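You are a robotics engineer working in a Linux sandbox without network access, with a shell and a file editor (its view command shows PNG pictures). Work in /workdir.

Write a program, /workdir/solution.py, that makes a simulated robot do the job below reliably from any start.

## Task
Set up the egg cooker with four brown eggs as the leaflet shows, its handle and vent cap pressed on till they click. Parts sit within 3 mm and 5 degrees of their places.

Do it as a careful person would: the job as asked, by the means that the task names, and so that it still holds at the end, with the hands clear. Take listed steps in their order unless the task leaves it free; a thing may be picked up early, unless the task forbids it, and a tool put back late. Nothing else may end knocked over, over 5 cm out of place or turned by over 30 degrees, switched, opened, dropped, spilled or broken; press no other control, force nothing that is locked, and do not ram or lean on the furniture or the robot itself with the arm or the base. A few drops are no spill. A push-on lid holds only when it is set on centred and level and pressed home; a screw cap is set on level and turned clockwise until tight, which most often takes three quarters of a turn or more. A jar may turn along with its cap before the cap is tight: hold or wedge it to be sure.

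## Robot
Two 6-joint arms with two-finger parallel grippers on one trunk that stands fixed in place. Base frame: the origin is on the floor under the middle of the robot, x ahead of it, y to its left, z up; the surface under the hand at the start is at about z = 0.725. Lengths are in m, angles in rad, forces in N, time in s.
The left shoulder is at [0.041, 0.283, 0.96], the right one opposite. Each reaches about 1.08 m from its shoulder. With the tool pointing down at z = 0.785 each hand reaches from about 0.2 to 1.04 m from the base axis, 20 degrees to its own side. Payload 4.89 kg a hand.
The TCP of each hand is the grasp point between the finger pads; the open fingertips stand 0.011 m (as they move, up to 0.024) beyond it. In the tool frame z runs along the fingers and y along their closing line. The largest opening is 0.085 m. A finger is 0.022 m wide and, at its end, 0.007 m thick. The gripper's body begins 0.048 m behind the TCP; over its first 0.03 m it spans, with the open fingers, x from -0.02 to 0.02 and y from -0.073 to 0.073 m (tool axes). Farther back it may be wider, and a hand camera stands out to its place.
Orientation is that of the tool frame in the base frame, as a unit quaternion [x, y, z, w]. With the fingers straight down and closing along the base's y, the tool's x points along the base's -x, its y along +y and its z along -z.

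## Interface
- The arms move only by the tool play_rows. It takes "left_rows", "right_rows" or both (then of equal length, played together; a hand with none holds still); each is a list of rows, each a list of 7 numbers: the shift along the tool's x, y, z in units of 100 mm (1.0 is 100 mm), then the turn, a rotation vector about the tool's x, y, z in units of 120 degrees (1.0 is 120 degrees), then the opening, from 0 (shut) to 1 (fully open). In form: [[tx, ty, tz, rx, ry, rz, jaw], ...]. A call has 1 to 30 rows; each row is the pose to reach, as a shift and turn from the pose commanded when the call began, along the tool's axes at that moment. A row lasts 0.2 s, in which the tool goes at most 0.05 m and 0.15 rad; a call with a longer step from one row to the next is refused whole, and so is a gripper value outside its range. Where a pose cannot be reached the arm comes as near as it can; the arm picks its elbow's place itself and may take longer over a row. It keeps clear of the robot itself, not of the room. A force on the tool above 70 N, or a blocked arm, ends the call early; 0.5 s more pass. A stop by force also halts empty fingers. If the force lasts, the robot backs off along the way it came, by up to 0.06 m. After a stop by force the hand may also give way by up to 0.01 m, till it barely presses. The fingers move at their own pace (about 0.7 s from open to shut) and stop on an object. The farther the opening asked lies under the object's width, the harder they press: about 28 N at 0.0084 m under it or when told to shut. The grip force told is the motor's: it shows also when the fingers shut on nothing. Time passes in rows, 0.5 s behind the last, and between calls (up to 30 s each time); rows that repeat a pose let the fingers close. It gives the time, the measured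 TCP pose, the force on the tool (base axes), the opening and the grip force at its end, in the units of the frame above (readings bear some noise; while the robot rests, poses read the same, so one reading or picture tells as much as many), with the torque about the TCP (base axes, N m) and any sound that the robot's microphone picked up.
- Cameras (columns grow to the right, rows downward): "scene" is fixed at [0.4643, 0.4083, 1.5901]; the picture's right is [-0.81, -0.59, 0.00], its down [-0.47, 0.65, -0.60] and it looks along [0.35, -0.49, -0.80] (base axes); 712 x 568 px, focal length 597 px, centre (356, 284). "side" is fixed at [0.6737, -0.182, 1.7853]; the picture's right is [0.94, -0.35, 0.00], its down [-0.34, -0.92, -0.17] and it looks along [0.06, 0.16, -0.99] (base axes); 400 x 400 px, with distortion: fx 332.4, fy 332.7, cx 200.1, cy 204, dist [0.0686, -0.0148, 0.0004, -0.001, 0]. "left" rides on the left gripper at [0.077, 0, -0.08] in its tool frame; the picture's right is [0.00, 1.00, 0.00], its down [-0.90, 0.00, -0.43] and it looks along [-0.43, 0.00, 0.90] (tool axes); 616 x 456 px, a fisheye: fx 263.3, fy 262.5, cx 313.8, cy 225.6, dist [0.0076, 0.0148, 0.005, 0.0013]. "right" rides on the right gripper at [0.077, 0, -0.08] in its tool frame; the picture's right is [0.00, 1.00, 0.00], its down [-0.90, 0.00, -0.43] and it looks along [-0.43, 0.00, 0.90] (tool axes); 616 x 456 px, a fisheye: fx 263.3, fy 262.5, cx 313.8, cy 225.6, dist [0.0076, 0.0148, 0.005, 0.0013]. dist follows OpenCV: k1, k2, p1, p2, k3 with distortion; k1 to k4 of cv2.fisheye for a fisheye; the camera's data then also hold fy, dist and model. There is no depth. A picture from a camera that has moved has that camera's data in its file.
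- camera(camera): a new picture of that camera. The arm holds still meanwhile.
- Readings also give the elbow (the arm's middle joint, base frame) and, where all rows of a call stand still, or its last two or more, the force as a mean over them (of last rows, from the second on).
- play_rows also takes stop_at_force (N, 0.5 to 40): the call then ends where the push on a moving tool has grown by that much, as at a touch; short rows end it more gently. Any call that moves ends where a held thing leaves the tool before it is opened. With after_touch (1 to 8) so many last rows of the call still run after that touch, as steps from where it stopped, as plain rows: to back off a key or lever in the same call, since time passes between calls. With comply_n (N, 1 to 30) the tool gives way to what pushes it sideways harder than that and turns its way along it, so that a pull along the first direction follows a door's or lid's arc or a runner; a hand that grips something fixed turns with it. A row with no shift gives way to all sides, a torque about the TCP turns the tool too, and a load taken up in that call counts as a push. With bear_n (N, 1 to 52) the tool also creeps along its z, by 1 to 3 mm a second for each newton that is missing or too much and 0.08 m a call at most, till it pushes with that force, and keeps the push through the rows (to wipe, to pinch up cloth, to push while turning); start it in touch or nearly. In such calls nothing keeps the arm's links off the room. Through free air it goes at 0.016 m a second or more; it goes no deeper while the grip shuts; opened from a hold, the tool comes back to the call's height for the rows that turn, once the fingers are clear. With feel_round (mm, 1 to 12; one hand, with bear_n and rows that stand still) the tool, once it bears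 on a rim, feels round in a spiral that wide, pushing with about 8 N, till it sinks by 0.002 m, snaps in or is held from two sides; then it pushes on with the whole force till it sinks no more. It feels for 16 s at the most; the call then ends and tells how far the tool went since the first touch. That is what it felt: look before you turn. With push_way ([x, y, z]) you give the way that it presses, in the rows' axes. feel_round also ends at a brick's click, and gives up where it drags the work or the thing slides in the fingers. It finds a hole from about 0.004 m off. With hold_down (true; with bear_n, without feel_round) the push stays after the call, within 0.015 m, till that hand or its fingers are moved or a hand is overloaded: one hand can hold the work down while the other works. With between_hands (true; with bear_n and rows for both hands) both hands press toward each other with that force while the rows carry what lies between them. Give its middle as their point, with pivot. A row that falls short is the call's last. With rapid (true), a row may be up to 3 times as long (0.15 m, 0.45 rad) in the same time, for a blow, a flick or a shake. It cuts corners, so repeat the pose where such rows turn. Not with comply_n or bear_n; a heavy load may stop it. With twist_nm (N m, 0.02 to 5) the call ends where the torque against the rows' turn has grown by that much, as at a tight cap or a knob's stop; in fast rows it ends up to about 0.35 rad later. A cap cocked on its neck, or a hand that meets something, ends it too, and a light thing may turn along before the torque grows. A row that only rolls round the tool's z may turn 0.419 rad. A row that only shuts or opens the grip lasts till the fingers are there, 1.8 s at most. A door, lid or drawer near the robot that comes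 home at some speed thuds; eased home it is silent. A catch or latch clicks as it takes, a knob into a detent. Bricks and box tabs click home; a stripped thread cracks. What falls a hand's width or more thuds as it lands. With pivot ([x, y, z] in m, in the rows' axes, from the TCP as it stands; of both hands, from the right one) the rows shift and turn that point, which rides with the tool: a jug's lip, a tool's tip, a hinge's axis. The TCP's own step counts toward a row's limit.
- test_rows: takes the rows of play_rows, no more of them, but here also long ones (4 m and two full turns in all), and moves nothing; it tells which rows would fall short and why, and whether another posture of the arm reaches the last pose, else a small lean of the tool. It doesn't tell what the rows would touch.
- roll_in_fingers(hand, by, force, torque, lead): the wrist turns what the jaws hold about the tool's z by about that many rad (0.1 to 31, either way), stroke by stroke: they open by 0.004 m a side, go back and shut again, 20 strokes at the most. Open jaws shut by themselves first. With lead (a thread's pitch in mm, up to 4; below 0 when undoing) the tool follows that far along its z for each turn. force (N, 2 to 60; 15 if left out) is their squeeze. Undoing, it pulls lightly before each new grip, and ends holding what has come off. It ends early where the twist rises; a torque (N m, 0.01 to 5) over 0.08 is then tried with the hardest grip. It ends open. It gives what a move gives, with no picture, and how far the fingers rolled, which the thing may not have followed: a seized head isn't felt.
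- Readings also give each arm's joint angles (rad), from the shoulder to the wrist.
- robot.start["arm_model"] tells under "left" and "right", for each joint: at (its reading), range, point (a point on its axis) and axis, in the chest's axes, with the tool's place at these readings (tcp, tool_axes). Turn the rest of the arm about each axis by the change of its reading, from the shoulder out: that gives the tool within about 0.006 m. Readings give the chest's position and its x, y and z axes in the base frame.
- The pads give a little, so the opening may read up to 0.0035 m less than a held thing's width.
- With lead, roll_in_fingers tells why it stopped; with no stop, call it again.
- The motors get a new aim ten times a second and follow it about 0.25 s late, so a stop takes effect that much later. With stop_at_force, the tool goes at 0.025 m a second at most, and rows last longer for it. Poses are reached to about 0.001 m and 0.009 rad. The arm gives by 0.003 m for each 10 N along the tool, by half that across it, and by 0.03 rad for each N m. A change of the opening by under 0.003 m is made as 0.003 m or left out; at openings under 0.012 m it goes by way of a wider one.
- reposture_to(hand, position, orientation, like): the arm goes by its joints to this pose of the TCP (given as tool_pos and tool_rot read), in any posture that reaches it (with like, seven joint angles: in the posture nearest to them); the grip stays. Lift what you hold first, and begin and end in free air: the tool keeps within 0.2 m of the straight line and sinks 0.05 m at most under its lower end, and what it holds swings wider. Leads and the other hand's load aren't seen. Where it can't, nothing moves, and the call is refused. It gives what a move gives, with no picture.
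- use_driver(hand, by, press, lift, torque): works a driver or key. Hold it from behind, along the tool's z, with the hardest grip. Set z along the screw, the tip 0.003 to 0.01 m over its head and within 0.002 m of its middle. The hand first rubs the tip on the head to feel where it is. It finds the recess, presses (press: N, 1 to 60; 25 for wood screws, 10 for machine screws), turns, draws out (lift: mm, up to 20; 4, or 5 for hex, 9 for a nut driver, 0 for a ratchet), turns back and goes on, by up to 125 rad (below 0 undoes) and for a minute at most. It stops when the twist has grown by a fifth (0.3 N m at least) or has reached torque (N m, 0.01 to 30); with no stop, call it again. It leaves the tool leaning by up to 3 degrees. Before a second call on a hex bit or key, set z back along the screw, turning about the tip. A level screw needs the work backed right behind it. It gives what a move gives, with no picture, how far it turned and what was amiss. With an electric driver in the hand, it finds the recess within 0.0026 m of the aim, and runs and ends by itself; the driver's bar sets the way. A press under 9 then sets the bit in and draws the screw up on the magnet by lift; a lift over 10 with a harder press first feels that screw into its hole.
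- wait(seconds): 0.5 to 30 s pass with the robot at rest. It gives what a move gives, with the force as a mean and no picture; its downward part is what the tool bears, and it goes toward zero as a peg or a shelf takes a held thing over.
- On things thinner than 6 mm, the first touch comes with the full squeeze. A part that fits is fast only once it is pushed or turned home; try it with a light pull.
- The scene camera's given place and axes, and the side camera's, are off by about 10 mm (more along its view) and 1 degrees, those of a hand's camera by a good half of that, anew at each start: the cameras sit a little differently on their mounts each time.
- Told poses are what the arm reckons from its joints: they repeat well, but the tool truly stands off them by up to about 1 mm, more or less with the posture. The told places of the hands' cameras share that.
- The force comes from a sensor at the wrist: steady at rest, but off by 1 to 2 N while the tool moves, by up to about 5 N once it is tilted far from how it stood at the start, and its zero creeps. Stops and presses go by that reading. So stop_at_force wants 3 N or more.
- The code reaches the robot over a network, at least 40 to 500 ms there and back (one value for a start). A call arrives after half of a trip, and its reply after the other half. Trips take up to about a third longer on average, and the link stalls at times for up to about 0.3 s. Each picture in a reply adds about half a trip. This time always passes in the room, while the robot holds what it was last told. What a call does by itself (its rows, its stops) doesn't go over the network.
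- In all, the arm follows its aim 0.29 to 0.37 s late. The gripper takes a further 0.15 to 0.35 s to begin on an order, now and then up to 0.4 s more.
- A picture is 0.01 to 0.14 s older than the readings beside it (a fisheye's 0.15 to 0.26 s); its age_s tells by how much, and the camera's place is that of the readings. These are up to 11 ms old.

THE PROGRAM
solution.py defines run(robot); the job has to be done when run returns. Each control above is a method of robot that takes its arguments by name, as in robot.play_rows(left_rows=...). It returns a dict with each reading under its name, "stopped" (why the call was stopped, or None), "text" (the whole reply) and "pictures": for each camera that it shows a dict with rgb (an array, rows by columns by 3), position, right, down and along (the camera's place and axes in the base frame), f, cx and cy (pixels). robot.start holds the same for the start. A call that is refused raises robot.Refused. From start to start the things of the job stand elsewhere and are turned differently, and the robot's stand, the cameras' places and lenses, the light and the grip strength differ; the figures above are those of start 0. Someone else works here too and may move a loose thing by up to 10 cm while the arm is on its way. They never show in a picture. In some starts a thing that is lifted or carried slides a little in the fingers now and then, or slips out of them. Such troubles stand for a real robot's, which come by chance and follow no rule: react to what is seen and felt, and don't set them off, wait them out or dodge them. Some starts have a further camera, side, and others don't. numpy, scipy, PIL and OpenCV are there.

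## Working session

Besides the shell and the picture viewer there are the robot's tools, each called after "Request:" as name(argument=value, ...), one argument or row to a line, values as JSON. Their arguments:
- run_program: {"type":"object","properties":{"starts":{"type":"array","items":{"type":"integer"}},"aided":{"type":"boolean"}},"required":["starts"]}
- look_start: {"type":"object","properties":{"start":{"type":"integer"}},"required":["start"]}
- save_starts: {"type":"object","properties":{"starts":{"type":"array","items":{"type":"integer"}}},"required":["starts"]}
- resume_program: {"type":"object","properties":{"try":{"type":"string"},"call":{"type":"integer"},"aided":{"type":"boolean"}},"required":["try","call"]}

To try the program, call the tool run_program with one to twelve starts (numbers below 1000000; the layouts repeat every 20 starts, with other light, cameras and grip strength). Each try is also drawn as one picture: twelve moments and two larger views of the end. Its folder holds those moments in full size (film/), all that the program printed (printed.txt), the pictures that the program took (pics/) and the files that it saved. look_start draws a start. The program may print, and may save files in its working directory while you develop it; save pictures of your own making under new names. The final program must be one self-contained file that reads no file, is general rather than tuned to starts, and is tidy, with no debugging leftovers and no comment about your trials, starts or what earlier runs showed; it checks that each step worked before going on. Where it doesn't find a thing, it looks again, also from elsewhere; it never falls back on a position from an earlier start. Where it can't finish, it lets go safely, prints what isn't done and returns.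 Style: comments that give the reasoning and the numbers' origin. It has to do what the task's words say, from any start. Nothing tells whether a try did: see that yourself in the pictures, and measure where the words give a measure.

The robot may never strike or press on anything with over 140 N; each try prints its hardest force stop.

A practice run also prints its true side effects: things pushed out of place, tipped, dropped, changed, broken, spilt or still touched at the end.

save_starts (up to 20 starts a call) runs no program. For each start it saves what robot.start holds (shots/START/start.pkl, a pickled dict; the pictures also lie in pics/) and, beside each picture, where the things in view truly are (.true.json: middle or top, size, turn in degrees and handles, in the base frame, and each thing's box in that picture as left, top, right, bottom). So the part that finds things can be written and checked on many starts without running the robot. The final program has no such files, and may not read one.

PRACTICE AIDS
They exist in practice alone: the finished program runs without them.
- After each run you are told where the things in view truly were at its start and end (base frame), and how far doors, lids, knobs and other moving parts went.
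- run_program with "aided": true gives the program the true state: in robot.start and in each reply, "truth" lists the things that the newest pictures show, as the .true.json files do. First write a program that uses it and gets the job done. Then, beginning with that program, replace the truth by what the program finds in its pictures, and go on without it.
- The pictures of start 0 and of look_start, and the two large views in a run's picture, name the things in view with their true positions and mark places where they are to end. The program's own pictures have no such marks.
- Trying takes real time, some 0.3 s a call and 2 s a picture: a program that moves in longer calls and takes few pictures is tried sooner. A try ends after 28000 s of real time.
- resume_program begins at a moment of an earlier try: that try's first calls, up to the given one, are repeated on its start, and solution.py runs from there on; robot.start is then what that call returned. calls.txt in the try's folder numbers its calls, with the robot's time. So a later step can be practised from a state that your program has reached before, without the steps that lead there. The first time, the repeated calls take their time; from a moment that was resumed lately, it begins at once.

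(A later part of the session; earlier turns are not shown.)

```bash
cd /workdir && cat mk.sh && cat ed.py && wc -l src/*.py && cat src/d_job.py
```

```text
#!/bin/bash
cat src/[a-e]_*.py $@ > solution.py && python3 -c "import ast;ast.parse(open('solution.py').read())" && wc -l solution.py
def sub(f,a,b):
    s=open('src/'+f).read(); assert s.count(a)==1,(f,s.count(a),a[:70]); open('src/'+f,'w').write(s.replace(a,b))
def between(f,a,z,b):
    s=open('src/'+f).read(); assert s.count(a)==1,(f,s.count(a),a[:70]); i=s.index(a); j=s.index(z,i+len(a)); open('src/'+f,'w').write(s[:i]+b+s[j:])
  310 src/a_view.py
  237 src/b_shape.py
  170 src/c_hand.py
  901 src/d_job.py
 1618 total


# ---------------------------------------------------------------- the parts

TABLE = 0.725  # from the task's text
BOARD = TABLE + 8 * MM  # the prep boards' top
RACK_SEAT, LID_SEAT = 50 * MM, 56 * MM  # the base's two ledges, over its foot
HANDLE_SEAT, EGG_SEAT = 14 * MM, 5.4 * MM  # the feet of handle and egg, over the rack's foot
CAP_SEAT = 98 * MM  # the cap's foot, over the lid's foot
CUP_RING = 44.5 * MM  # the cups lie on this circle, midway between the rows of dots
EGG_PIVOT = 21 * MM  # an egg rocks in its conical cup about this point of its axis
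PATCH = (0.19, 0.22)  # half the size of the patch of table that is searched in one picture
TOPPLED = 30 * DEG  # a part that leans more than this has fallen over

# Priors for the fits: deviations of three shifts and three turns.
STANDING = np.array([3 * MM, 3 * MM, 0.3 * MM, 1e-4, 1e-4, 1e-4])
ANY_HEIGHT = np.array([3 * MM, 3 * MM, 5 * MM, 1e-4, 1e-4, 1e-4])
LEANING = np.array([3 * MM, 3 * MM, 3 * MM, 6 * DEG, 6 * DEG, 1e-4])
LYING = np.array([4 * MM, 4 * MM, 8 * MM, 12 * DEG, 12 * DEG, 12 * DEG])
IN_CUP = np.array([0.5 * MM, 0.5 * MM, 0.8 * MM, 8 * DEG, 8 * DEG, 1e-4])
FIXED = np.full(6, 1e-6)
SLID_DOWN = np.array([0.3 * MM, 0.3 * MM, 3 * MM, 1e-4, 1e-4, 1e-4])
SLID = np.array([3 * MM, 0.6 * MM, 3 * MM, 1e-4, 1e-4, 1e-4])  # y is the fingers' closing line: the pads fix it
SLID_AND_TURNED = np.array([3 * MM, 0.6 * MM, 3 * MM, 1 * DEG, 5 * DEG, 1e-4])
ANY_YAW = np.array([0, 0, 0, 0, 0, 10 * DEG])
AROUND = np.array([0, 60, -60, 120, -120]) * DEG  # directions to choose from, the handiest first
APPROACH = 0.036  # this far short of a grasp the fingertips are still clear of the part
LEANING_ROOM = 0.04  # a leaning hand's camera hangs up to this much lower than its load
SLIDES = ((0, 0), (0, -1), (0, 1), (1, 0), (-1, 0), (0, -2), (0, 2))  # where to try a lost fit again, in 5 mm (x, z)

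# Where a part is tried in turn if it meets the rim: the fits have 1 to 1.5 mm of play, so the tries lie 1.4 mm apart.
PROBES = [[np.zeros(3)], [np.zeros(3)] + [1.4 * MM * heading(k * 60 * DEG) for k in (0, 3, 1, 4, 2, 5)],
          [2.7 * MM * heading(k * 30 * DEG) for k in (0, 6, 3, 9, 1, 7, 4, 10, 2, 8, 5, 11)], [np.zeros(3)]]


@dataclass
class Grasp:
    tool: Pose
    middle: float  # the height over the part's foot that comes between the pads
    width: float
    opening: float


@dataclass(eq=False)
class Part:
    """How a part is recognised and handled."""
    shape: Shape
    rests: float  # z of its foot where it is laid out
    grip: float  # the TCP's height over the foot, with the fingertips 2 to 3 mm clear of what is below
    middle: float  # the height over its foot at which the pads hold it
    width: float
    opening: float
    entry: float  # at this height over its seat it is still clear of the rim that takes it
    caught: float  # a touch higher than this over its seat is on that rim
    score: float  # least value of scan; clutter mostly stays below it
    support: float = 0.0  # least support of an outline fit, likewise
    leeway: float = 0.08  # the support that a fit can gain from shading and background alone
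    lean_error: float = 2 * DEG  # a fit's lean can be off by this much
    squeeze: float = 0.085  # the fingers are told to shut this much under its width
    falls: tuple = ()  # the tilts, in degrees, at which it comes to rest when it has fallen over
    propped: tuple = ()  # tilts at which it may lean in a holder or on the base's rim

    @property
    def name(self):
        return self.shape.name

    def resting(self, point, tilt, towards=0.0):
        """Its pose on a board with its middle over point, when its top leans by tilt towards an azimuth."""
        R = turn(tilt * heading(towards + np.pi / 2))
        pose = Pose([*point[:2], 0] - self.middle * R[:, 2], R)
        return pose.shifted(((BOARD if tilt else self.rests) + self.shape.extent(pose, -UP).max()) * UP)

    def fallen(self, point, tilt, ways):
        """Its poses when it has fallen over there to one of its tilts, in so many directions."""
        return [self.resting(point, tilt * DEG, 2 * np.pi * k / ways) for k in range(1 if tilt == 180 else ways)]

    def grasp(self, pose, R):
        """How it is taken with the tool turned by R."""
        if pose.tilt < TOPPLED:
            return Grasp(Pose(pose.at(self.grip - 0.012) - 0.012 * R[:, 2], R), self.middle, self.width, self.opening)
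        shape, middle, width, closing = self.shape, self.middle, self.width, R[:, 1]
        between = np.abs(shape.levels - middle) < 0.011
        if abs(pose.axis @ closing) > 0.4:  # by its ends
            middle, between = shape.height / 2, slice(None)
            width = shape.extent(pose, closing).max() + shape.extent(pose, -closing).max()
        # The pads' last 22 mm square goes round the middle, but its lower corner stays 2 mm over the underside.
        underside = -shape.extent(pose, -UP)[between].max()
        pads = pose.at(middle)
        pads[2] = max(pads[2], underside + 0.011 * (abs(R[2, 0]) + abs(R[2, 2])) + 0.002)
        return Grasp(Pose(pads - (finger_reach(width) - 0.011) * R[:, 2], R), middle, width, width + 0.014)


RACK_PART = Part(RACK, BOARD, grip=0.031, middle=0.012, width=0.018, opening=0.026, entry=0.018, caught=0.003,
                 score=0.35, propped=(12, 25))
HANDLE_PART = Part(HANDLE, BOARD + 0.002, grip=0.074, middle=0.06, width=0.019, opening=0.04, entry=0.015,
                   caught=0.006, score=0.36, support=0.55, leeway=0.17, falls=(87,))
# An egg is squeezed by 4 mm only: about half the gripper's force.
EGG_PART = Part(EGG, BOARD + 0.0053, grip=0.044, middle=0.035, width=0.0415, opening=0.056, entry=0.014, caught=0.003,
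                score=0.4, support=0.62, leeway=0.17, lean_error=7 * DEG, squeeze=0.0045, falls=(84,),
                propped=(20, 50, 130, 160))
LID_PART = Part(LID, BOARD, grip=0.116, middle=0.094, width=0.0248, opening=0.05, entry=0.013, caught=0.0045,
                score=0.3, support=0.48, propped=(11, 23))
CAP_PART = Part(CAP, BOARD, grip=0.0335, middle=0.015, width=0.032, opening=0.05, entry=0.014, caught=0.004,
                score=0.4, support=0.4, falls=(44, 90, 180))


def see(part, views, guess, spread, axes=np.eye(3), others=()):
    """A part's pose near guess, or None if the pictures don't show it there."""
    if part is RACK_PART:
        return fit_dots(views[-1], match_dots(views[-1], guess, 0.015, 5), spread + ANY_YAW)
    fit = fit_outline(views, part.shape, guess, spread, part.middle, others, axes)
    if part is LID_PART:  # the wall's two faces are easily mistaken for each other, so nearby places are tried too
        nudges = 0.7 * np.r_[(axes * spread[:3]).T, -(axes * spread[:3]).T]
        fit = max([fit] + [fit_outline(views, LID, fit.pose.shifted(nudge), spread, part.middle, others, axes, (1.5, 1))
                           for nudge in nudges], key=lambda trial: trial.support)
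    if fit.support < part.support or fit.seen < 0.35:
        return None
    # The cap's outline looks much the same upside down, and from the side it doesn't tell the distance. Its vents do.
    if part is CAP_PART and guess.tilt < TOPPLED:
        return fit_dots(views[-1], match_vents(views[-1], fit.pose), spread + ANY_YAW)
    return fit.pose


def see_standing(part, views, guess):
    """The fit of a part that stands, perhaps leaning a little, within 15 mm of guess; or None."""
    for rough, _ in scan(views[-1], part.shape, guess, (0.015, 0.015), 2):
        pose = see(part, views[-1:], rough, ANY_HEIGHT)
        pose = pose and see(part, views, pose, LEANING)
        if pose and pose.tilt < part.lean_error:
            pose = see(part, views, Pose(pose.at(part.middle) - part.middle * UP), ANY_HEIGHT)
        if pose:
            return replace(fit_outline(views, part.shape, pose, STANDING, windows=(1,)), pose=pose)
    return None


def see_held(part, view, guess, others):
    """The pose of a part that is held upright, and may have slid in the fingers from guess.

    One picture tells little about a shift along the line of sight: a free fit can be 5 mm off that way. So the
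    plainest account that fits about as well is taken: the part has not moved, has slid down, or has slid any way.
    """
    if part is RACK_PART:
        return see(part, [view], guess, LEANING) or guess
    axes = pointing_down(tool_yaw(view.tool.R))

    def fit(shift, spread):
        return see(part, [view], guess.shifted(shift), spread, axes, others)

    def support(pose):
        return fit_outline([view], part.shape, pose, FIXED, others=others, windows=(1.5,)).support

    free = next(filter(None, (fit(axes @ [x, 0, z] * 5 * MM, SLID_AND_TURNED) for x, z in SLIDES)), guess)
    enough, slide = support(free) - part.leeway, free.at(part.middle) - guess.at(part.middle)
    if support(guess) > enough:
        return guess
    plainer = fit(slide * UP, SLID_DOWN), fit(slide, SLID)
    return next((pose for pose in plainer if pose and support(pose) > enough), free)


def cap_misfit(view, pose):
    """How much a picture speaks against the cap lying that way round, in pixels of its silhouette.

    Its edges fit nearly as well with the ends swapped. From the side its green stem tells, from the ends its vents.
    """
    facing = unit(view.camera.p - pose.at(CAP_PART.middle)) @ pose.axis
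    if facing > 0.5 and match_vents(view, pose):
        return -5000
    mask = np.zeros(view.log.shape[:2], np.uint8)
    for piece in CAP.pieces:
        cv2.fillConvexPoly(mask, cv2.convexHull(np.rint(view.project(pose(piece.surface))).astype(np.int32)), 1)
    if not mask.any():
        return 0
    near = cv2.dilate(mask, np.ones((41, 41))) > 0  # 20 px round it: the stem's length
    inside, green = mask[near] > 0, greenness(view.log[near])
    is_green = green > (np.median(green[inside]) + np.median(green[~inside])) / 2
    # Vents show up to about 40 degrees off the axis; missing ones weigh as much as the stem's silhouette.
    return np.count_nonzero(is_green != inside) + 250 * (facing > 0.75)


def see_fallen(part, views, point, others):
    """The best fit of a part that has fallen within 45 mm of point, or None."""
    refine = partial(fit_outline, views, part.shape, spread=LYING, pivot_height=part.middle, others=others,
                     windows=(6, 4, 2, 1.2, 1))
    fits = []
    for tilt in part.falls + part.propped:
        hits = [scan(views[1], part.shape, guess, (0.045, 0.045), 1)[0] for guess in part.fallen(point, tilt, 24)]
        best = np.argsort([-score for _, score in hits])[:3]
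        for k in np.union1d(best, (best + 12) % len(hits)):  # the two ends look much alike, so both ways are tried
            fits.append(refine(fit_outline(views[1:2], part.shape, hits[k][0], LYING / 2, part.middle,
                                           windows=(5, 3)).pose))
    fits = [fit for fit in fits if fit.support > max(part.support, 0.58) and fit.seen > 0.35
            and (fit.pose.tilt > TOPPLED or part.propped)]
    best = max(fits, key=lambda fit: fit.closeness, default=None)
    if best and part is CAP_PART:
        swapped = refine(best.pose @ Pose(33 * MM * UP, np.diag([1, -1, -1])))  # turned over about its head's middle
        best = min(best, swapped, key=lambda fit: sum(cap_misfit(view, fit.pose) for view in views))
        if all(cap_misfit(view, best.pose) > 600 for view in views):  # 1 px all round it makes about 200
            return None
    return best


def clear_spots(view, middle):
    """Spots 30 mm apart round middle, those first whose surroundings show the fewest edges."""
    x, y = np.meshgrid(np.arange(-90, 91) * 2 * MM, np.arange(-105, 106) * 2 * MM)
    grid = np.stack([x, y, 0 * x], -1) + [*middle[:2], BOARD]
    flat = cv2.GaussianBlur(sample(view.log, view.project(grid)), (0, 0), 1)
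    edges = np.hypot(*np.gradient(flat, axis=(0, 1))).max(-1) - 0.05  # wood grain stays under 0.05
    edges = ndimage.gaussian_filter(np.where(view.sees(grid), np.maximum(edges, 0), 0.1), 15)
    inner = np.s_[30:-30:15, 30:-30:15]
    return grid[inner].reshape(-1, 3)[np.argsort(edges[inner].ravel())]


def button_azimuth(view, base):
    """Where round the base's wall its green button is, or None. The wall is unrolled from the picture."""
    azimuths = bearing(view.camera.p - base.p) + np.arange(-60, 60.1, 0.5) * DEG
    wall = np.array([[base.p + 84 * MM * heading(a) + h * UP for a in azimuths] for h in np.arange(10, 31) * MM])
    green = greenness(sample(view.log, view.project(wall)))
    green = np.clip(green - np.median(green) - 0.08, 0, None) * view.sees(wall)
    column = green.sum(0)
    # The button is 16 mm wide: 11 degrees, or 22 columns.
    middle = int(np.argmax(ndimage.uniform_filter1d(column, 22)))
    near = slice(max(middle - 16, 0), middle + 17)
    if np.count_nonzero(green[:, near]) < 80 or not view.sees(wall[10, near]).all():
        return None
    return float(np.average(azimuths[near], weights=np.count_nonzero(green[:, near], 0)))


# ---------------------------------------------------------------- the job

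class Job:
    def __init__(self, robot):
        self.left, self.right = Hand(robot, 'left'), Hand(robot, 'right')
        self.seen = {}  # where each part was last seen in this run
        self.base = self.rack = self.lid = None  # the cooker as last seen
        self.button = None  # (azimuth, where the base stood when it was read)
        self.handle_in = False
        self.filled, self.doubted = set(), set()  # the cups with an egg in, and those of them that need another look
        self.misses = 0  # failed tries in a row at gripping something
        self.top = BOARD + LID.height  # of the tallest thing in the working area

    # ------------------------------------------------------------ getting about

    def go(self, hand, point, R, opening=None):
        """Takes an empty hand to a pose: up, across at a height clear of everything, and down under guard."""
        level = self.top + 0.036  # fingertips reach 24 mm beyond the TCP
        point = np.array(point, float)
        if apart(point, hand.aim.p) > 0.02:
            hand.rise(level)
            if hand.aim.axis[2] > -0.9:  # a leaning hand's camera may hang lower than its fingers
                hand.move(hand.within_reach(hand.aim.p), pointing_down(hand.yaw))
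            if point[2] < level:
                hand.move([*point[:2], level], R, opening)
        if point[2] >= level:
< truncated lines 266-623 >
..., carry = hand.load.part, hand.carried.p[2]

        def over(height):
            place, yaw = target()
            R = pointing_down(yaw)
            R = swing(R @ hand.load.held.axis, UP) @ R
            return np.r_[place[:2], height] - R @ hand.load.held.p, R

        def goes_in(offset):
            """A light touch, so that nothing is dragged along. True if the part gets down to its seat."""
            point, R = over(seat + part.entry - 3 * MM)
            hand.rise(point[2])
            hand.move(point + offset, R)
            touched = hand.move(over(seat - 5 * MM)[0] + offset, step=0.002, guard=3.5)
            self.check_hold(hand)
            return (touched or hand.clicked) and hand.carried.p[2] < seat + part.caught

        for offsets in PROBES:
            for _ in range(4):
                aimed = over(carry)
                hand.move(*aimed, step=0.03)
                # A leaning hand may not see the place; it has been looked at just before.
                in_sight = refresh(self.check_hold(hand)) or hand.load.lean > 20 * DEG
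                if (in_sight or self.base_has_stayed(hand)) and apart(over(carry)[0], aimed[0]) < 0.01:
                    break
            else:
                raise Setback(f"the {part.name}'s place isn't to be seen")
            before, seat = target()[0], target()[0][2]
            if apart(over(carry)[0], hand.aim.p) > 2 * MM:
                hand.move(*over(carry))
            if not hand.move(*over(seat + part.entry), step=0.01, guard=4):
                refresh(self.check_hold(hand))  # from this close the load may hide its place: then the last look counts
                if apart(target()[0], before) < 3 * MM and any(map(goes_in, offsets)):
                    return
            if hand.clicked:  # it is fast, so it must not be lifted
                return
            self.lift(hand, carry)
        raise Setback(f"the {part.name} doesn't go into its place")

    def base_has_stayed(self, hand):
        """Looks for the base from places where the load doesn't hide it. True if it is seen where it was before."""
        side, shape, old = np.sign(hand.shoulder[1]), hand.load.part.shape, self.base.p
        for shift in ([0, 0, 0], [0.02, 0.14 * side, 0], [-0.1, 0.05 * side, 0]):
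            if any(shift):
                hand.move(hand.within_reach(np.r_[(old + shift)[:2], hand.aim.p[2]]), step=0.03)
            if self.see_base(hand.look(), others=[(shape, hand.carried)] * (shape is not LID), search=True):
                if apart(self.base.p, old) < 3 * MM:
                    return True
                self.rack = self.rack and self.rack.shifted(self.base.p - old)
                break
        return False

    @staticmethod
    def press_home(hand):
        """Presses straight down, harder each time, till the click is heard. Push fits take 6 to 30 N."""
        for force in (14, 22, 30, 36):
            if not hand.clicked:
                hand.press(force)
        if not hand.clicked:
            raise Setback(f"the {hand.load.part.name} didn't click")

    @staticmethod
    def release(hand, clearance):
        part = hand.load.part
        hand.let_go(hand.load.gap + min(part.opening - part.width, 0.012))
        hand.move(hand.aim.p - clearance * hand.aim.R[:, 2], step=0.015)

    def free_hands(self):
        """After a setback: sets down what a hand still holds where it was taken from, opens, and lifts clear."""
        for hand in (self.left, self.right):
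            if hand.load and not hand.clicked:
                with suppress(Setback):
                    home = hand.load.home @ hand.load.held.inverse()
                    self.lift(hand, self.top + 0.006 + LEANING_ROOM * (hand.load.home.tilt > TOPPLED))
                    hand.move([*home.p[:2], hand.aim.p[2]], home.R, step=0.03)
                    hand.move(home.p - 0.005 * UP, step=0.005, guard=4)
            if hand.load or hand.aim.p[2] < self.top + 0.035:
                with suppress(Setback):
                    hand.let_go(max(hand.opening, hand.gap + 0.01))
                    hand.rise(self.top + 0.036, step=0.015)

    # ------------------------------------------------------------ the leaflet's steps

    def draw_base_in(self):
        """Slides the base towards the robot, no farther than it takes for the left hand to reach the farthest cup."""
        reach = 0.905 - CUP_RING - 5 * MM  # fingers down, an arm reaches 0.905 m at the height eggs are carried
        shoulder = self.left.shoulder
        for _ in range(4):
            self.find_base(self.take_turn(self.left), BASE)
            if apart(self.base.p, shoulder) < reach + 8 * MM:
                return
            x, y = self.base.p[:2]
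            goal = shoulder[0] + np.sqrt(max(reach ** 2 - (y - shoulder[1]) ** 2, 0.3))
            # Shut fingers go inside, 8 mm over the heating plate, and meet the near wall 62 mm from the middle.
            inside = np.array([x - 0.035, y, TABLE + 0.072])
            hand = self.left if apart(inside, shoulder) < 0.905 else self.take_turn(self.right)
            self.go(hand, inside, pointing_down(), 0)
            hand.move([goal - 0.062, y, inside[2]], step=0.005, guard=15)
            hand.move(hand.aim.p + [0.015, 0, 0.005])
            self.base = Pose([hand.aim.p[0] + 0.047, y, TABLE])
        raise Setback("the base doesn't come within reach")

    def rack_errors(self, hand):
        """How far the rack in the base is off: sideways, in height, in tilt and in turn."""
        front = self.read_button(hand)
        return (apart(self.rack.p, self.base.p), abs(self.rack.p[2] - TABLE - RACK_SEAT), self.rack.tilt,
                abs(wrap(self.rack.yaw - front, np.pi / 2)))

    def put_rack(self, attempt):
        hand = self.take_turn(self.left)
        # About half of what the task allows at first, so that the eggs have room too; later, what it allows.
        limits = (1.8 * MM, 1.5 * MM, 1.5 * DEG, 2.2 * DEG) if attempt < 3 else (2.7 * MM, 2 * MM, 2 * DEG, 4.5 * DEG)
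        if attempt and self.base and self.find_cooker(hand):
            if np.all(np.array(self.rack_errors(hand)) < limits):
                return
            rack, lift = self.rack, TABLE + RACK_SEAT + RACK_PART.entry + 0.004
        else:
            self.rack = None
            rack, lift = self.find_rack(hand), TABLE + 0.082  # 11 mm over the eggs in their tray
            self.draw_base_in()
        front = self.read_button(hand)

        def target():
            if apart(self.base.p, hand.shoulder) > 0.9:
                raise Setback('the base has been moved out of reach')
            return self.base.at(RACK_SEAT), wrap(front - (Pose(UP, pointing_down()) @ hand.load.held).yaw, np.pi / 2)

        # The fingers close along a row of dots: only there is room for them between the cups.
        self.pick(hand, RACK_PART, rack, wrap(rack.yaw, np.pi / 2), lift)
        self.set_down(hand, target, lambda view: self.see_base(view, others=[(RACK, hand.carried)]))
        self.rack = hand.carried
        self.release(hand, 0.04)
        if not self.find_cooker(hand):
            raise Setback("the rack isn't in the base")
        if np.any(np.array(self.rack_errors(hand)) > limits):
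            raise Setback('the rack is off its place')

    def put_handle(self, attempt):
        hand = self.take_turn(self.right)
        if not hand.calibrated:
            if attempt:
                self.find_base(hand, BASE_RIM)
            view = self.look_from(hand, self.base.p + 0.17 * UP, 0, hand.FULL_OPENING)
            match = match_dots(view, Pose(self.base.at(RACK_SEAT), self.rack.R), 0.12, 9)
            if match is None:
                raise Setback("the rack isn't to be seen")
            self.rack = self.calibrate(hand, match[0])
            self.base = Pose([*self.rack.p[:2], TABLE])
        self.take(hand, HANDLE_PART, self.top + 0.006)
        self.set_down(hand, lambda: (self.rack.at(HANDLE_SEAT), 0), lambda view: self.see_rack(view, 0.03))
        self.press_home(hand)
        self.handle_in, self.top = True, TABLE + RACK_SEAT + HANDLE_SEAT + HANDLE.height
        self.release(hand, 0.04)

    def cup(self, k):
        """Foot of the egg in cup k, and the tool's yaw there: the fingers close round the rack, clear of the handle."""
        azimuth = wrap(self.rack.yaw, np.pi / 2) + (-45, 45, -135, 135)[k] * DEG
        return self.rack.p + CUP_RING * heading(azimuth) + EGG_SEAT * UP, wrap(azimuth, np.pi)

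    def see_egg(self, hand, k):
        """The pose of the egg in cup k, from three slanting views that show its lean; None if there is no egg."""
        views, places = [], []
        for yaw in (-80 * DEG, 0, 80 * DEG)[::1 if hand.yaw < 0 else -1]:
            point = [*(self.cup(k)[0] - 0.035 * heading(yaw))[:2], self.top + 0.036]
            views.append(self.look_from(hand, point, yaw, hand.FULL_OPENING))
            self.see_rack(views[-1])
            places.append(self.cup(k)[0])
        upright = Pose(np.mean(places, 0))  # 1 mm of error in the cup's place would read as 4 degrees of lean
        fit = fit_outline(views, EGG, upright, IN_CUP, EGG_PIVOT, self.clutter(upright), windows=(8, 5, 3, 2, 1.2, 1))
        return fit.pose if fit.support > 0.6 else None

    def put_egg(self, k, attempt):
        hand = self.take_turn(self.left)
        self.filled.discard(k)
        if attempt:  # whatever went wrong may have disturbed the other eggs
            self.doubted |= self.filled
        if (k == 0 or attempt) and not self.find_cooker(hand):
            raise Setback("the rack isn't to be seen")
        limit = (3 if attempt < 6 else 4.5) * DEG  # the lean is read to about 1.5 degrees
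        egg = self.see_egg(hand, k) if attempt or k in self.doubted else None
        if egg is None:
            self.take(hand, EGG_PART, self.top + 0.006)
        elif egg.tilt > limit:
            self.pick(hand, EGG_PART, egg, self.cup(k)[1], self.cup(k)[0][2] + 0.03)
        if hand.load:
            self.set_down(hand, lambda: self.cup(k), self.see_rack)
            self.release(hand, 0.05)
            egg = self.see_egg(hand, k)
            if egg is None or egg.tilt > limit:
                raise Setback("the egg doesn't stand upright in its cup")
        self.filled.add(k)
        self.doubted.discard(k)

    def check_eggs(self, attempt):
        while self.doubted:
            self.put_egg(min(self.doubted), 0)

    def true_up_rack(self, attempt):
        """The rack has 1.7 mm of play, and handle and eggs nudge it. So it is slid to the middle by its handle."""
        hand = self.take_turn(self.right)
        for _ in range(2):
            if not self.find_cooker(hand):
                raise Setback("the rack isn't to be seen")
            shift = (self.base.p - self.rack.p) * [1, 1, 0]
            twist = wrap(self.read_button(hand) - self.rack.yaw, np.pi / 2)
            if np.linalg.norm(shift) < 1.2 * MM and abs(twist) < 2.2 * DEG:
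                return
            handle = Pose(self.rack.at(HANDLE_SEAT))
            self.go(hand, handle.at(HANDLE_PART.grip + 0.005), pointing_down(self.cup(0)[1] + 45 * DEG), 0.03)
            self.grip(hand, HANDLE_PART, handle)
            hand.clicked = True  # it is fast, so it must not be lifted
            hand.move(hand.aim.p + shift, turn(UP * twist) @ hand.aim.R)
            self.release(hand, 0.04)

    def lid_is_down(self, hand):
        """Touches the lid's neck with shut fingers: a lid caught on the rim stands 4 mm or more too high."""
        level = TABLE + LID_SEAT + LID.height + finger_reach(0)
        self.go(hand, [*self.lid.p[:2], level + 0.012], pointing_down(), 0)
        touched = hand.move([*self.lid.p[:2], level - 0.005], step=0.002, guard=3.5)
        error = hand.tool.p[2] - level
        hand.rise(level + 0.015)
        if not touched:
            raise Setback("the lid isn't on the base")
        return error < 2 * MM

    def put_lid(self, attempt):
        hand = self.take_turn(self.right)
        lid = self.lid and self.inspect(hand, LID_PART, self.lid)
        lid = lid or self.find(hand, LID_PART)
        self.pick(hand, LID_PART, lid, 0, TABLE + RACK_SEAT + HANDLE_SEAT + HANDLE.height + 0.008)
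        self.set_down(hand, lambda: (self.base.at(LID_SEAT), 0), self.see_base)
        self.lid, self.top = hand.carried, TABLE + LID_SEAT + LID.height
        self.release(hand, 0.03)
        if not self.lid_is_down(hand):
            raise Setback('the lid is caught on the rim')

    def put_cap(self, attempt):
        hand = self.take_turn(self.right)
        # The lid has about 1 mm of play in the base; the fingers' last place on its neck tells which way it lies.
        offset = (self.lid.p - self.base.p) * [1, 1, 0]
        neck = unit(offset) * min(np.linalg.norm(offset) / 2, MM) + (LID_SEAT + CAP_SEAT) * UP
        carry = TABLE + LID_SEAT + LID.height + 0.012

        def look():
            view = self.look_from(hand, [*self.base.p[:2], carry + 0.055], 0, hand.FULL_OPENING)
            self.see_base(view)
            return view

        on_neck = attempt and see_standing(CAP_PART, [look()], Pose(self.base.p + neck + 4 * MM * UP))
        if on_neck:
            self.pick(hand, CAP_PART, on_neck.pose, 0, carry)
        else:
            self.take(hand, CAP_PART, carry)
        self.set_down(hand, lambda: (self.base.p + neck, 0),
                      lambda view: self.see_base(view, others=[(CAP, hand.carried)]))
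        self.press_home(hand)
        self.top = TABLE + LID_SEAT + CAP_SEAT + CAP.height
        self.release(hand, 0.04)
        cap = see(CAP_PART, [look()], Pose(self.base.p + neck), LEANING)
        if cap is None or np.linalg.norm(cap.p - self.base.at(LID_SEAT + CAP_SEAT)) > 3 * MM:
            raise Unfinished("the cap has clicked, but it doesn't look to be in its place")

    def carry_out(self, name, step):
        for attempt in range(8):
            try:
                return step(attempt)
            except Setback as setback:
                print(f'{name}: {setback}')
                self.free_hands()
        raise Unfinished('too many setbacks')

    def run(self):
        steps = [('rack into the base', self.put_rack), ('handle into the rack', self.put_handle),
                 *((f'egg {k + 1} into its cup', partial(self.put_egg, k)) for k in range(4)),
                 ('eggs checked', self.check_eggs), ('rack centred', self.true_up_rack),
                 ('lid onto the base', self.put_lid), ('vent cap onto the lid', self.put_cap)]
        try:
            while steps:
                self.carry_out(*steps[0])
                steps.pop(0)
            print('The egg cooker is set up.')
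        except Unfinished as reason:
            print(f'Stopped: {reason}. Not done: ' + ', '.join(name for name, _ in steps))
            self.free_hands()
        for hand in (self.left, self.right):
            with suppress(Setback):
                self.park(hand)


def run(robot):
    Job(robot).run()
```

```bash
cd /workdir && sed -n 245,440p src/d_job.py
```

```text
        level = self.top + 0.036  # fingertips reach 24 mm beyond the TCP
        point = np.array(point, float)
        if apart(point, hand.aim.p) > 0.02:
            hand.rise(level)
            if hand.aim.axis[2] > -0.9:  # a leaning hand's camera may hang lower than its fingers
                hand.move(hand.within_reach(hand.aim.p), pointing_down(hand.yaw))
            if point[2] < level:
                hand.move([*point[:2], level], R, opening)
        if point[2] >= level:
            hand.move(point, R, opening)
        elif hand.move(point, R, opening, step=0.01, guard=5):
            hand.move(hand.aim.p + 0.03 * UP)
            raise Setback('the hand touched something on its way down')

    def clearance(self, tool, opening):
        """The least distance of a hand in that pose from the known tall things, and of its body from the boards."""
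        lid = self.lid or self.seen.get('lid')
        things = [(BASE, self.base)] + self.clutter() + [(LID, lid)] * (lid is not None)
        middles, radii = hand_spheres(tool, opening)
        distances = [shape.distance(pose, middles) for shape, pose in things]
        return np.min(distances + [np.where(radii > 0.014, middles[:, 2] - BOARD, 1)] - radii)

    def look_from(self, hand, point, yaw=0.0, opening=None):
        self.go(hand, hand.within_reach(point), pointing_down(yaw), opening)
        return hand.look()

    def park(self, hand):
        """Back over the table's near edge, on the hand's own side, where the other arm has room."""
        point = hand.shoulder * [1, 0.8, 0] + [0.5, 0, TABLE + 0.25]
        if apart(point, hand.aim.p) > 0.02 or hand.aim.p[2] < point[2] - 0.02:
            self.go(hand, point, pointing_down())

    def take_turn(self, hand):
        self.park(self.right if hand is self.left else self.left)
        return hand

    def lookouts(self, hand, last):
        """Pictures to search in: from over the last sighting, then from all over the hand's half of the table."""
        if last is not None:
            yield self.look_from(hand, [*last.p[:2], TABLE + 0.2], 0, hand.FULL_OPENING)
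        side = np.sign(hand.shoulder[1])
        for x, y, yaw in ((0.8, 0.22, 0), (0.8, 0.03, 0), (0.7, 0.35, -1.2), (0.68, 0.1, 1.2), (0.85, 0.38, 0)):
            yield self.look_from(hand, [x, side * y, TABLE + 0.23], side * yaw, hand.FULL_OPENING)

    @staticmethod
    def under(view):
        """The middle of the patch of table that a picture shows well."""
        return view.camera.p - 0.06 * view.tool.R[:, 0]

    def candidates(self, view, shape, height, least, count=4):
        """Likely places of a part that stands upright at that height."""
        hits = scan(view, shape, Pose([*self.under(view)[:2], height]), PATCH, count)
        return [pose for pose, score in hits if score > least]

    def fallen_candidates(self, view, part):
        """Likely poses of a part that has fallen over, no two at the same place."""
        guesses = [guess for tilt in part.falls or part.propped for guess in part.fallen(self.under(view), tilt, 16)]
        hits = [hit for guess in guesses for hit in scan(view, part.shape, guess, PATCH, 6)]
        poses = []
        for pose, score in sorted(hits, key=lambda hit: -hit[1]):
            if score > part.score and all(apart(pose.at(part.middle), p.at(part.middle)) > 0.03 for p in poses):
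                poses.append(pose)
        return poses

    # ------------------------------------------------------------ finding things

    def calibrate(self, hand, rack):
        """Finds how the hand's camera really sits (it is off by up to 15 mm), using the rack's dots."""
        views = [self.look_from(hand, rack.p + height * UP, yaw, hand.FULL_OPENING)
                 for yaw, height in ((0.9, 0.115), (-0.9, 0.1), (0, 0.085))]
        result = calibrate(views, hand.told_mount, rack)
        if result is None:
            raise Setback("the camera's views of the rack don't agree")
        hand.mount, hand.calibrated = result[0], True
        return result[1]

    def find_rack(self, hand):
        """The pose of the rack outside the base. The second search takes in a rack that leans on something."""
        for thorough in (False, True):
            for view in self.lookouts(hand, self.seen.get('rack')):
                guesses = (self.fallen_candidates(view, RACK_PART)[:2] if thorough
                           else self.candidates(view, RACK, BOARD, RACK_PART.score, 2))
                for guess in guesses:
                    R = swing(UP, guess.axis) @ pointing_down()
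                    self.go(hand, hand.within_reach(guess.at(0.115)), R)
                    close = hand.look()
                    if thorough:
                        guess = fit_outline([view, close], RACK, guess, 2 * LEANING, windows=(10, 6, 4, 2, 1)).pose
                    match = match_dots(close, guess, 0.1, 9)
                    if match is None:
                        continue
                    self.seen['rack'] = match[0]
                    rack = (fit_dots(close, match, 2 * LEANING + ANY_YAW) if hand.calibrated
                            else self.calibrate(hand, match[0]))
                    if rack is not None:
                        self.seen['rack'] = rack
                        return rack
        raise Unfinished("the rack can't be found")

    def inspect(self, hand, part, guess):
        """A close look from several sides at a part thought to be near guess. Its pose, or None."""
        point, opening = guess.at(part.middle), part.opening + 0.02
        upright = guess if guess.tilt < TOPPLED else part.resting(point, 0)

        def look(yaw):
            tool = Pose(upright.at(part.grip) + 0.05 * UP, pointing_down(yaw))
            while self.clearance(tool, opening) < 0.005:
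                tool = tool.shifted(0.01 * UP)
            return self.look_from(hand, tool.p, yaw, opening)

        aside = 0.8 * np.sign(hand.shoulder[1])
        views = [look(aside), look(0)]
        fits = [see_standing(part, views, upright)]
        doubtful = fits[0] is None or fits[0].support < part.support + 0.22 or fits[0].pose.tilt > part.lean_error
        if part.falls and doubtful:
            fits.append(see_fallen(part, views + [look(-aside)], point, self.clutter(guess)))
        best = max(filter(None, fits), key=lambda fit: fit.closeness, default=None)
        return best and best.pose

    def leads(self, hand, part):
        """Places to inspect for a part, each with whether a fallen one will do.

        The second search takes in fallen parts, and fainter ones.
        """
        last = self.seen.get(part.name)
        if last and last.tilt > TOPPLED:
            yield last, True
        for thorough in (False, True):
            for view in self.lookouts(hand, last):
                standing = self.candidates(view, part.shape, part.rests, part.score * (0.7 if thorough else 1), 8)
                guesses = list(filter(self.is_loose, standing))[:4]
                if thorough:
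                    guesses = list(filter(self.is_loose, self.fallen_candidates(view, part)))[:2] + guesses
                # A fallen egg waits till last: then the tray is empty, and its cup faces the robot.
                yield from product(guesses, [thorough or part is not EGG_PART or len(self.filled) == 3])

    def find(self, hand, part):
        """The pose of a part that is outside the cooker."""
        for guess, may_lie in self.leads(hand, part):
            pose = self.inspect(hand, part, guess)
            if pose and self.is_loose(pose) and (may_lie or pose.tilt < TOPPLED):
                self.seen[part.name] = pose
                return pose
        raise Unfinished(f"the {part.name} can't be found")

    def is_loose(self, pose):
        return apart(pose.at(0.015), self.base.p) > BASE.radius

    def clutter(self, near=None):
        """What stands in the cooker; with near, also the cup or the base that may hide a part which is there."""
        things = [(EGG, Pose(self.cup(k)[0])) for k in self.filled]
        if near and self.base and self.is_loose(near):
            things.append((BASE, self.base))
        if self.handle_in:
            things.append((HANDLE, Pose(self.rack.at(HANDLE_SEAT))))
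            things += [(CUP, Pose(self.cup(k)[0])) for k in range(4) if near and apart(near.p, self.cup(k)[0]) < 0.015]
        return things

    def see_base(self, view, shape=BASE_RIM, others=(), search=False):
        """Updates the base's place from a picture. False if it isn't in view where expected (or, searching, at all)."""
        # Before its calibration a camera is off by up to 15 mm, in height too.
        spread, windows = (STANDING, (5, 3, 2, 1.2, 1)) if view.calibrated else (ANY_HEIGHT * 3, (14, 9, 5, 3, 2, 1))
        for guess in self.candidates(view, shape, TABLE, 0.2, 3) if search else [self.base]:
            fit = fit_outline([view], shape, guess, spread, others=others, windows=windows)
            if fit.support > 0.5 and fit.seen > 0.35:  # the lid's own edges take away up to 0.4 of support
                self.base = Pose([*fit.pose.p[:2], TABLE])
                return True
        return False

    def find_base(self, hand, shape):
        if self.base and self.see_base(self.look_from(hand, self.base.p + 0.16 * UP, 0, hand.FULL_OPENING), shape):
            return
        for view in self.lookouts(hand, self.base):
            for guess in self.candidates(view, shape, TABLE, 0.3, 2):
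                if self.see_base(self.look_from(hand, guess.p + 0.16 * UP), shape, search=True):
                    return
        raise Unfinished("the cooker's base can't be found")

    def read_button(self, hand):
        """The direction of the base's front, which the leaflet shows in line with a row of the rack's dots."""
        if self.button and apart(self.button[1].p, self.base.p) < 2.5 * MM:
            return self.button[0]
        for yaw in (0, 55 * DEG, -55 * DEG):
            # The button stands out from the wall, so it reads true only from straight in front.
            for _ in range(3):
                view = self.look_from(hand, self.base.p - 0.12 * heading(yaw) + 0.15 * UP, yaw, hand.FULL_OPENING)
                azimuth = button_azimuth(view, self.base) if self.see_base(view) else None
                if azimuth is None:
                    break
                if abs(wrap(azimuth + np.pi - yaw)) < 4 * DEG:
                    self.button = azimuth, self.base
                    return azimuth
                yaw = wrap(azimuth + np.pi)
        raise Setback("the base's button isn't to be seen")

    def see_rack(self, view, reach=0.015):
```

```bash
cd /workdir && sed -n 440,630p src/d_job.py
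```

```text
    def see_rack(self, view, reach=0.015):
        """Updates the pose of the rack in the base from a picture. False if too few of its dots show."""
        guess = self.rack or self.base.shifted(RACK_SEAT * UP)
        level = Pose([*guess.p[:2], TABLE + RACK_SEAT], turn(UP * guess.yaw))
        match = match_dots(view, level, reach, 5 if reach < 0.02 else 8)
        # With few dots in sight, height and tilt can't be told from the place, so they are taken as known.
        many = match is not None and len(match[1]) >= 10
        rack = fit_dots(view, match, (LEANING if many else STANDING) + ANY_YAW)
        if rack is None:
            return False
        if apart(rack.p, self.base.p) > 4 * MM:
            self.base = Pose([*rack.p[:2], TABLE])
        self.rack = rack
        return True

    def find_cooker(self, hand):
        """Looks down on the base with the rack in it. False if the rack isn't there."""
        height = max(TABLE + 0.17, self.top + 0.036)
        # The second look is with the camera right over the rack, from where the eggs hide the fewest dots.
        for shift, yaw in ((0, 0), (0.06, 1.2 * np.sign(hand.shoulder[1]))):
            if shift:
                self.find_base(hand, BASE_RIM)
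            view = self.look_from(hand, [*(self.base.p + shift * heading(yaw))[:2], height], yaw, hand.FULL_OPENING)
            if self.see_rack(view) and self.see_base(view):
                return True
        return False

    # ------------------------------------------------------------ picking up and setting down

    def take(self, hand, part, lift):
        """Finds a loose part and lifts it to z = lift, held so that the hand can stand it upright."""
        for _ in range(4):
            pose = self.find(hand, part)
            if pose.tilt < TOPPLED:  # after two misses something may be in the fingers' way, so they turn
                return self.pick(hand, part, pose, AROUND[self.misses // 2 % 3], lift)
            print(f'The {part.name} has fallen over.')
            self.find_cooker(hand)
            spots = self.survey(hand)
            self.pick_fallen(hand, part, pose, lift + LEANING_ROOM)
            if hand.load.can_stand:
                return hand.move(hand.within_reach(hand.aim.p), pointing_down(hand.yaw / 2))
            self.lay_down(hand, spots)
        raise Setback(f"the {part.name} can't be stood upright")

    def survey(self, hand):
        """Looks over the hand's side of the table. Notes where the lid stands, and gives free spots."""
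        middle = hand.shoulder * [1, 0.7, 0] + [0.65, 0, TABLE + 0.27]
        view = self.look_from(hand, middle + [0.08, 0, 0], 0, hand.FULL_OPENING)
        for lid in filter(self.is_loose, self.candidates(view, LID, BOARD, LID_PART.score, 1)):
            self.seen['lid'] = lid
        # The floor looks free too. The table is sure to reach only as far out as the foot of the rack or lid did.
        outer = self.seen.get('rack' if hand is self.left else 'lid', self.base).p[1]
        width = max(abs(outer - self.base.p[1]) + 0.05, 0.25)
        spots = [spot for spot in clear_spots(view, middle) if abs(spot[1] - self.base.p[1]) < width]
        if 'lid' in self.seen:  # the clear lid shows few edges, so its place looks free as well
            spots = [spot for spot in spots if apart(spot, self.seen['lid'].p) > LID.radius + 0.04]
        return spots[:30]

    def pick(self, hand, part, pose, yaw, lift):
        """Takes a standing part, last seen at pose, and lifts its foot to z = lift."""
        axis = pose.axis if pose.tilt > 1.2 * DEG else UP
        for lean in np.arange(0, 25, 8) * DEG:  # leaning the fingers outward gains reach
            R = swing(UP, axis) @ pointing_down(yaw, lean)
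            if hand.can_reach(Pose([*pose.p[:2], lift + part.grip], R)):
                break
        else:
            raise Unfinished(f'the {part.name} is out of reach')
        self.close_in(hand, part, pose, R)
        hand.move(hand.aim.p + 0.02 * axis, step=0.005)  # straight out of its holder first
        self.lift(hand, lift + part.shape.radius * np.sin(pose.tilt))  # its lower edge has to clear things too

    def pick_fallen(self, hand, part, pose, lift):
        """Takes a fallen part across its axis, with the hand leaning towards its top as far as there is room.

        Close to the cooker the fingers have to close along its wall, however the part lies, and the wrist leans away.
        """
        ways = [bearing(pose.axis)] if pose.tilt < 160 * DEG else AROUND
        turns = [pointing_down(way, -lean * DEG) for lean in (45, 30, 15, 0) for way in ways]
        turns += [pointing_down(ways[0] + skew * DEG, lean * DEG)
                  for skew in (0, 180, 90, -90, 45, -45, 135, -135) for lean in (0, 12, 25) if skew or lean]
        grasps = [part.grasp(pose, R) for R in turns]

        def room(grasp):
            """The hand's clearance; a grasp counts as cramped too if the base would hide the part from the camera."""
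            eye = (grasp.tool @ hand.mount).p - APPROACH * grasp.tool.axis
            hidden = self.is_loose(pose) and BASE.hides(self.base, eye, pose.at(part.middle)[None], 0)[0]
            return min(self.clearance(grasp.tool, grasp.opening), 2 * MM) - 0.01 * hidden

        best = max(map(room, grasps))
        grasps = sorted((grasp for grasp in grasps if room(grasp) > best - 6 * MM), key=room, reverse=True)
        for grasp in np.roll(grasps, -self.misses):  # a grasp that has failed goes to the back of the row
            if hand.can_reach(Pose([*grasp.tool.p[:2], lift + 0.03], grasp.tool.R), grasp.tool):
                self.close_in(hand, part, pose, grasp.tool.R)
                # The base's wall flares by 4 mm, and would catch a part that lies against it and goes straight up.
                away = unit((pose.p - self.base.p) * [1, 1, 0]) * self.is_loose(pose)
                hand.move(hand.aim.p + 0.06 * UP + 0.012 * away, step=0.012)
                return self.lift(hand, lift)
        raise Unfinished(f'the {part.name} is out of reach')

    def lay_down(self, hand, spots):
        """Lays a fallen part on a free spot, as near upright as it will lie, and turned so that it is easy to take."""
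        part, held = hand.load.part, hand.load.held
        for tilt, spot, yaw in product([*np.radians(part.falls), hand.load.home.tilt], spots, AROUND):
            axis = pointing_down(yaw) @ held.axis
            pose = part.resting(spot, tilt, bearing(axis))
            R = swing(axis, pose.axis) @ pointing_down(yaw)
            tools = Pose(pose.p - R @ held.p, R), part.grasp(pose, pointing_down(bearing(axis), -45 * DEG)).tool
            if (all(abs(tool_yaw(tool.R)) < 150 * DEG and self.clearance(tool, part.opening) > MM for tool in tools)
                    and all(hand.can_reach(Pose([*tool.p[:2], hand.aim.p[2]], tool.R), tool) for tool in tools)):
                break
        else:
            raise Setback(f'there is no room to turn the {part.name}')
        place = tools[0].p
        hand.move([*place[:2], hand.aim.p[2]], R, step=0.03)
        too_soon = hand.move(place + 0.012 * UP, step=0.01, guard=4)
        if too_soon or not hand.move(place - 0.014 * UP, step=0.002, guard=3.5):  # the table is 8 mm under the boards
            raise Setback(f"the {part.name} didn't come down on the table")
        self.seen[part.name] = hand.carried
        self.release(hand, 0.04)

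    def close_in(self, hand, part, pose, R):
        """Brings the open fingers round a part and grips it."""
        standing, grasp = pose.tilt < TOPPLED, part.grasp(pose, R)
        self.misses += 1
        self.go(hand, grasp.tool.at(-APPROACH), R, grasp.opening)
        # The part may be moved at any time, so it is checked from just before it and again with the fingers round it.
        for first in (True, False):
            again = see(part, [hand.look()], pose, STANDING + (not standing) * ANY_YAW / 5, others=self.clutter(pose))
            if again is None and not (first or standing):
                break  # the fingers shade a lying part; the width at which they shut will tell if it is there
            if again is None or apart(again.p, pose.p) > 5 * MM:
                raise Setback(f'the {part.name} is no longer where it was seen')
            pose = self.seen[part.name] = again
            point = part.grasp(pose, R).tool.p
            if (first or apart(point, hand.tool.p) > 1.5 * MM) and hand.move(point, step=0.005, guard=4):
                # Beside a fallen part a fingertip may well meet the ground or a board's edge just short of the goal.
                if standing or np.linalg.norm(point - hand.tool.p) > 8 * MM:
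                    raise Setback(f'a finger touched something beside the {part.name}')
                hand.move(hand.aim.p + 2 * MM * UP)
                break
        self.grip(hand, part, pose)
        self.misses = 0

    @staticmethod
    def grip(hand, part, pose):
        grasp = part.grasp(pose, hand.aim.R)
        hand.set_fingers(max(grasp.width - part.squeeze, 0))
        if abs(hand.gap - grasp.width) > 2.8 * MM:
            raise Setback(f'the fingers shut at {hand.gap / MM:.0f} mm, which is not the width of the {part.name}')
        held = hand.tool.inverse() @ pose
        held = held.shifted([0, -held.at(grasp.middle)[1], 0])  # the fingers centre what they shut on
        hand.load, hand.clicked = Load(part, held, hand.gap, hand.tool @ held), False

    @staticmethod
    def lift(hand, height):
        hand.rise(height + hand.tool.p[2] - hand.carried.p[2], step=0.012)

    def check_hold(self, hand):
        """Takes a picture, and updates from it the pose of the held part. Gives the picture."""
        view, load = hand.look(), hand.load
        load.held = view.tool.inverse() @ see_held(load.part, view, view.tool @ load.held, self.clutter())
        if not load.can_stand:
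            raise Setback(f'the {load.part.name} has turned too far in the fingers')
        return view

    def set_down(self, hand, target, refresh):
        """Carries the held part to its place and lowers it till it touches there.

        target() gives the place of its foot and the tool's yaw; refresh(view) updates what that rests on and is
        False if the picture doesn't show it.
        """
        part, carry = hand.load.part, hand.carried.p[2]

        def over(height):
            place, yaw = target()
            R = pointing_down(yaw)
            R = swing(R @ hand.load.held.axis, UP) @ R
            return np.r_[place[:2], height] - R @ hand.load.held.p, R

        def goes_in(offset):
            """A light touch, so that nothing is dragged along. True if the part gets down to its seat."""
            point, R = over(seat + part.entry - 3 * MM)
            hand.rise(point[2])
            hand.move(point + offset, R)
            touched = hand.move(over(seat - 5 * MM)[0] + offset, step=0.002, guard=3.5)
            self.check_hold(hand)
            return (touched or hand.clicked) and hand.carried.p[2] < seat + part.caught

        for offsets in PROBES:
            for _ in range(4):
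                aimed = over(carry)
```

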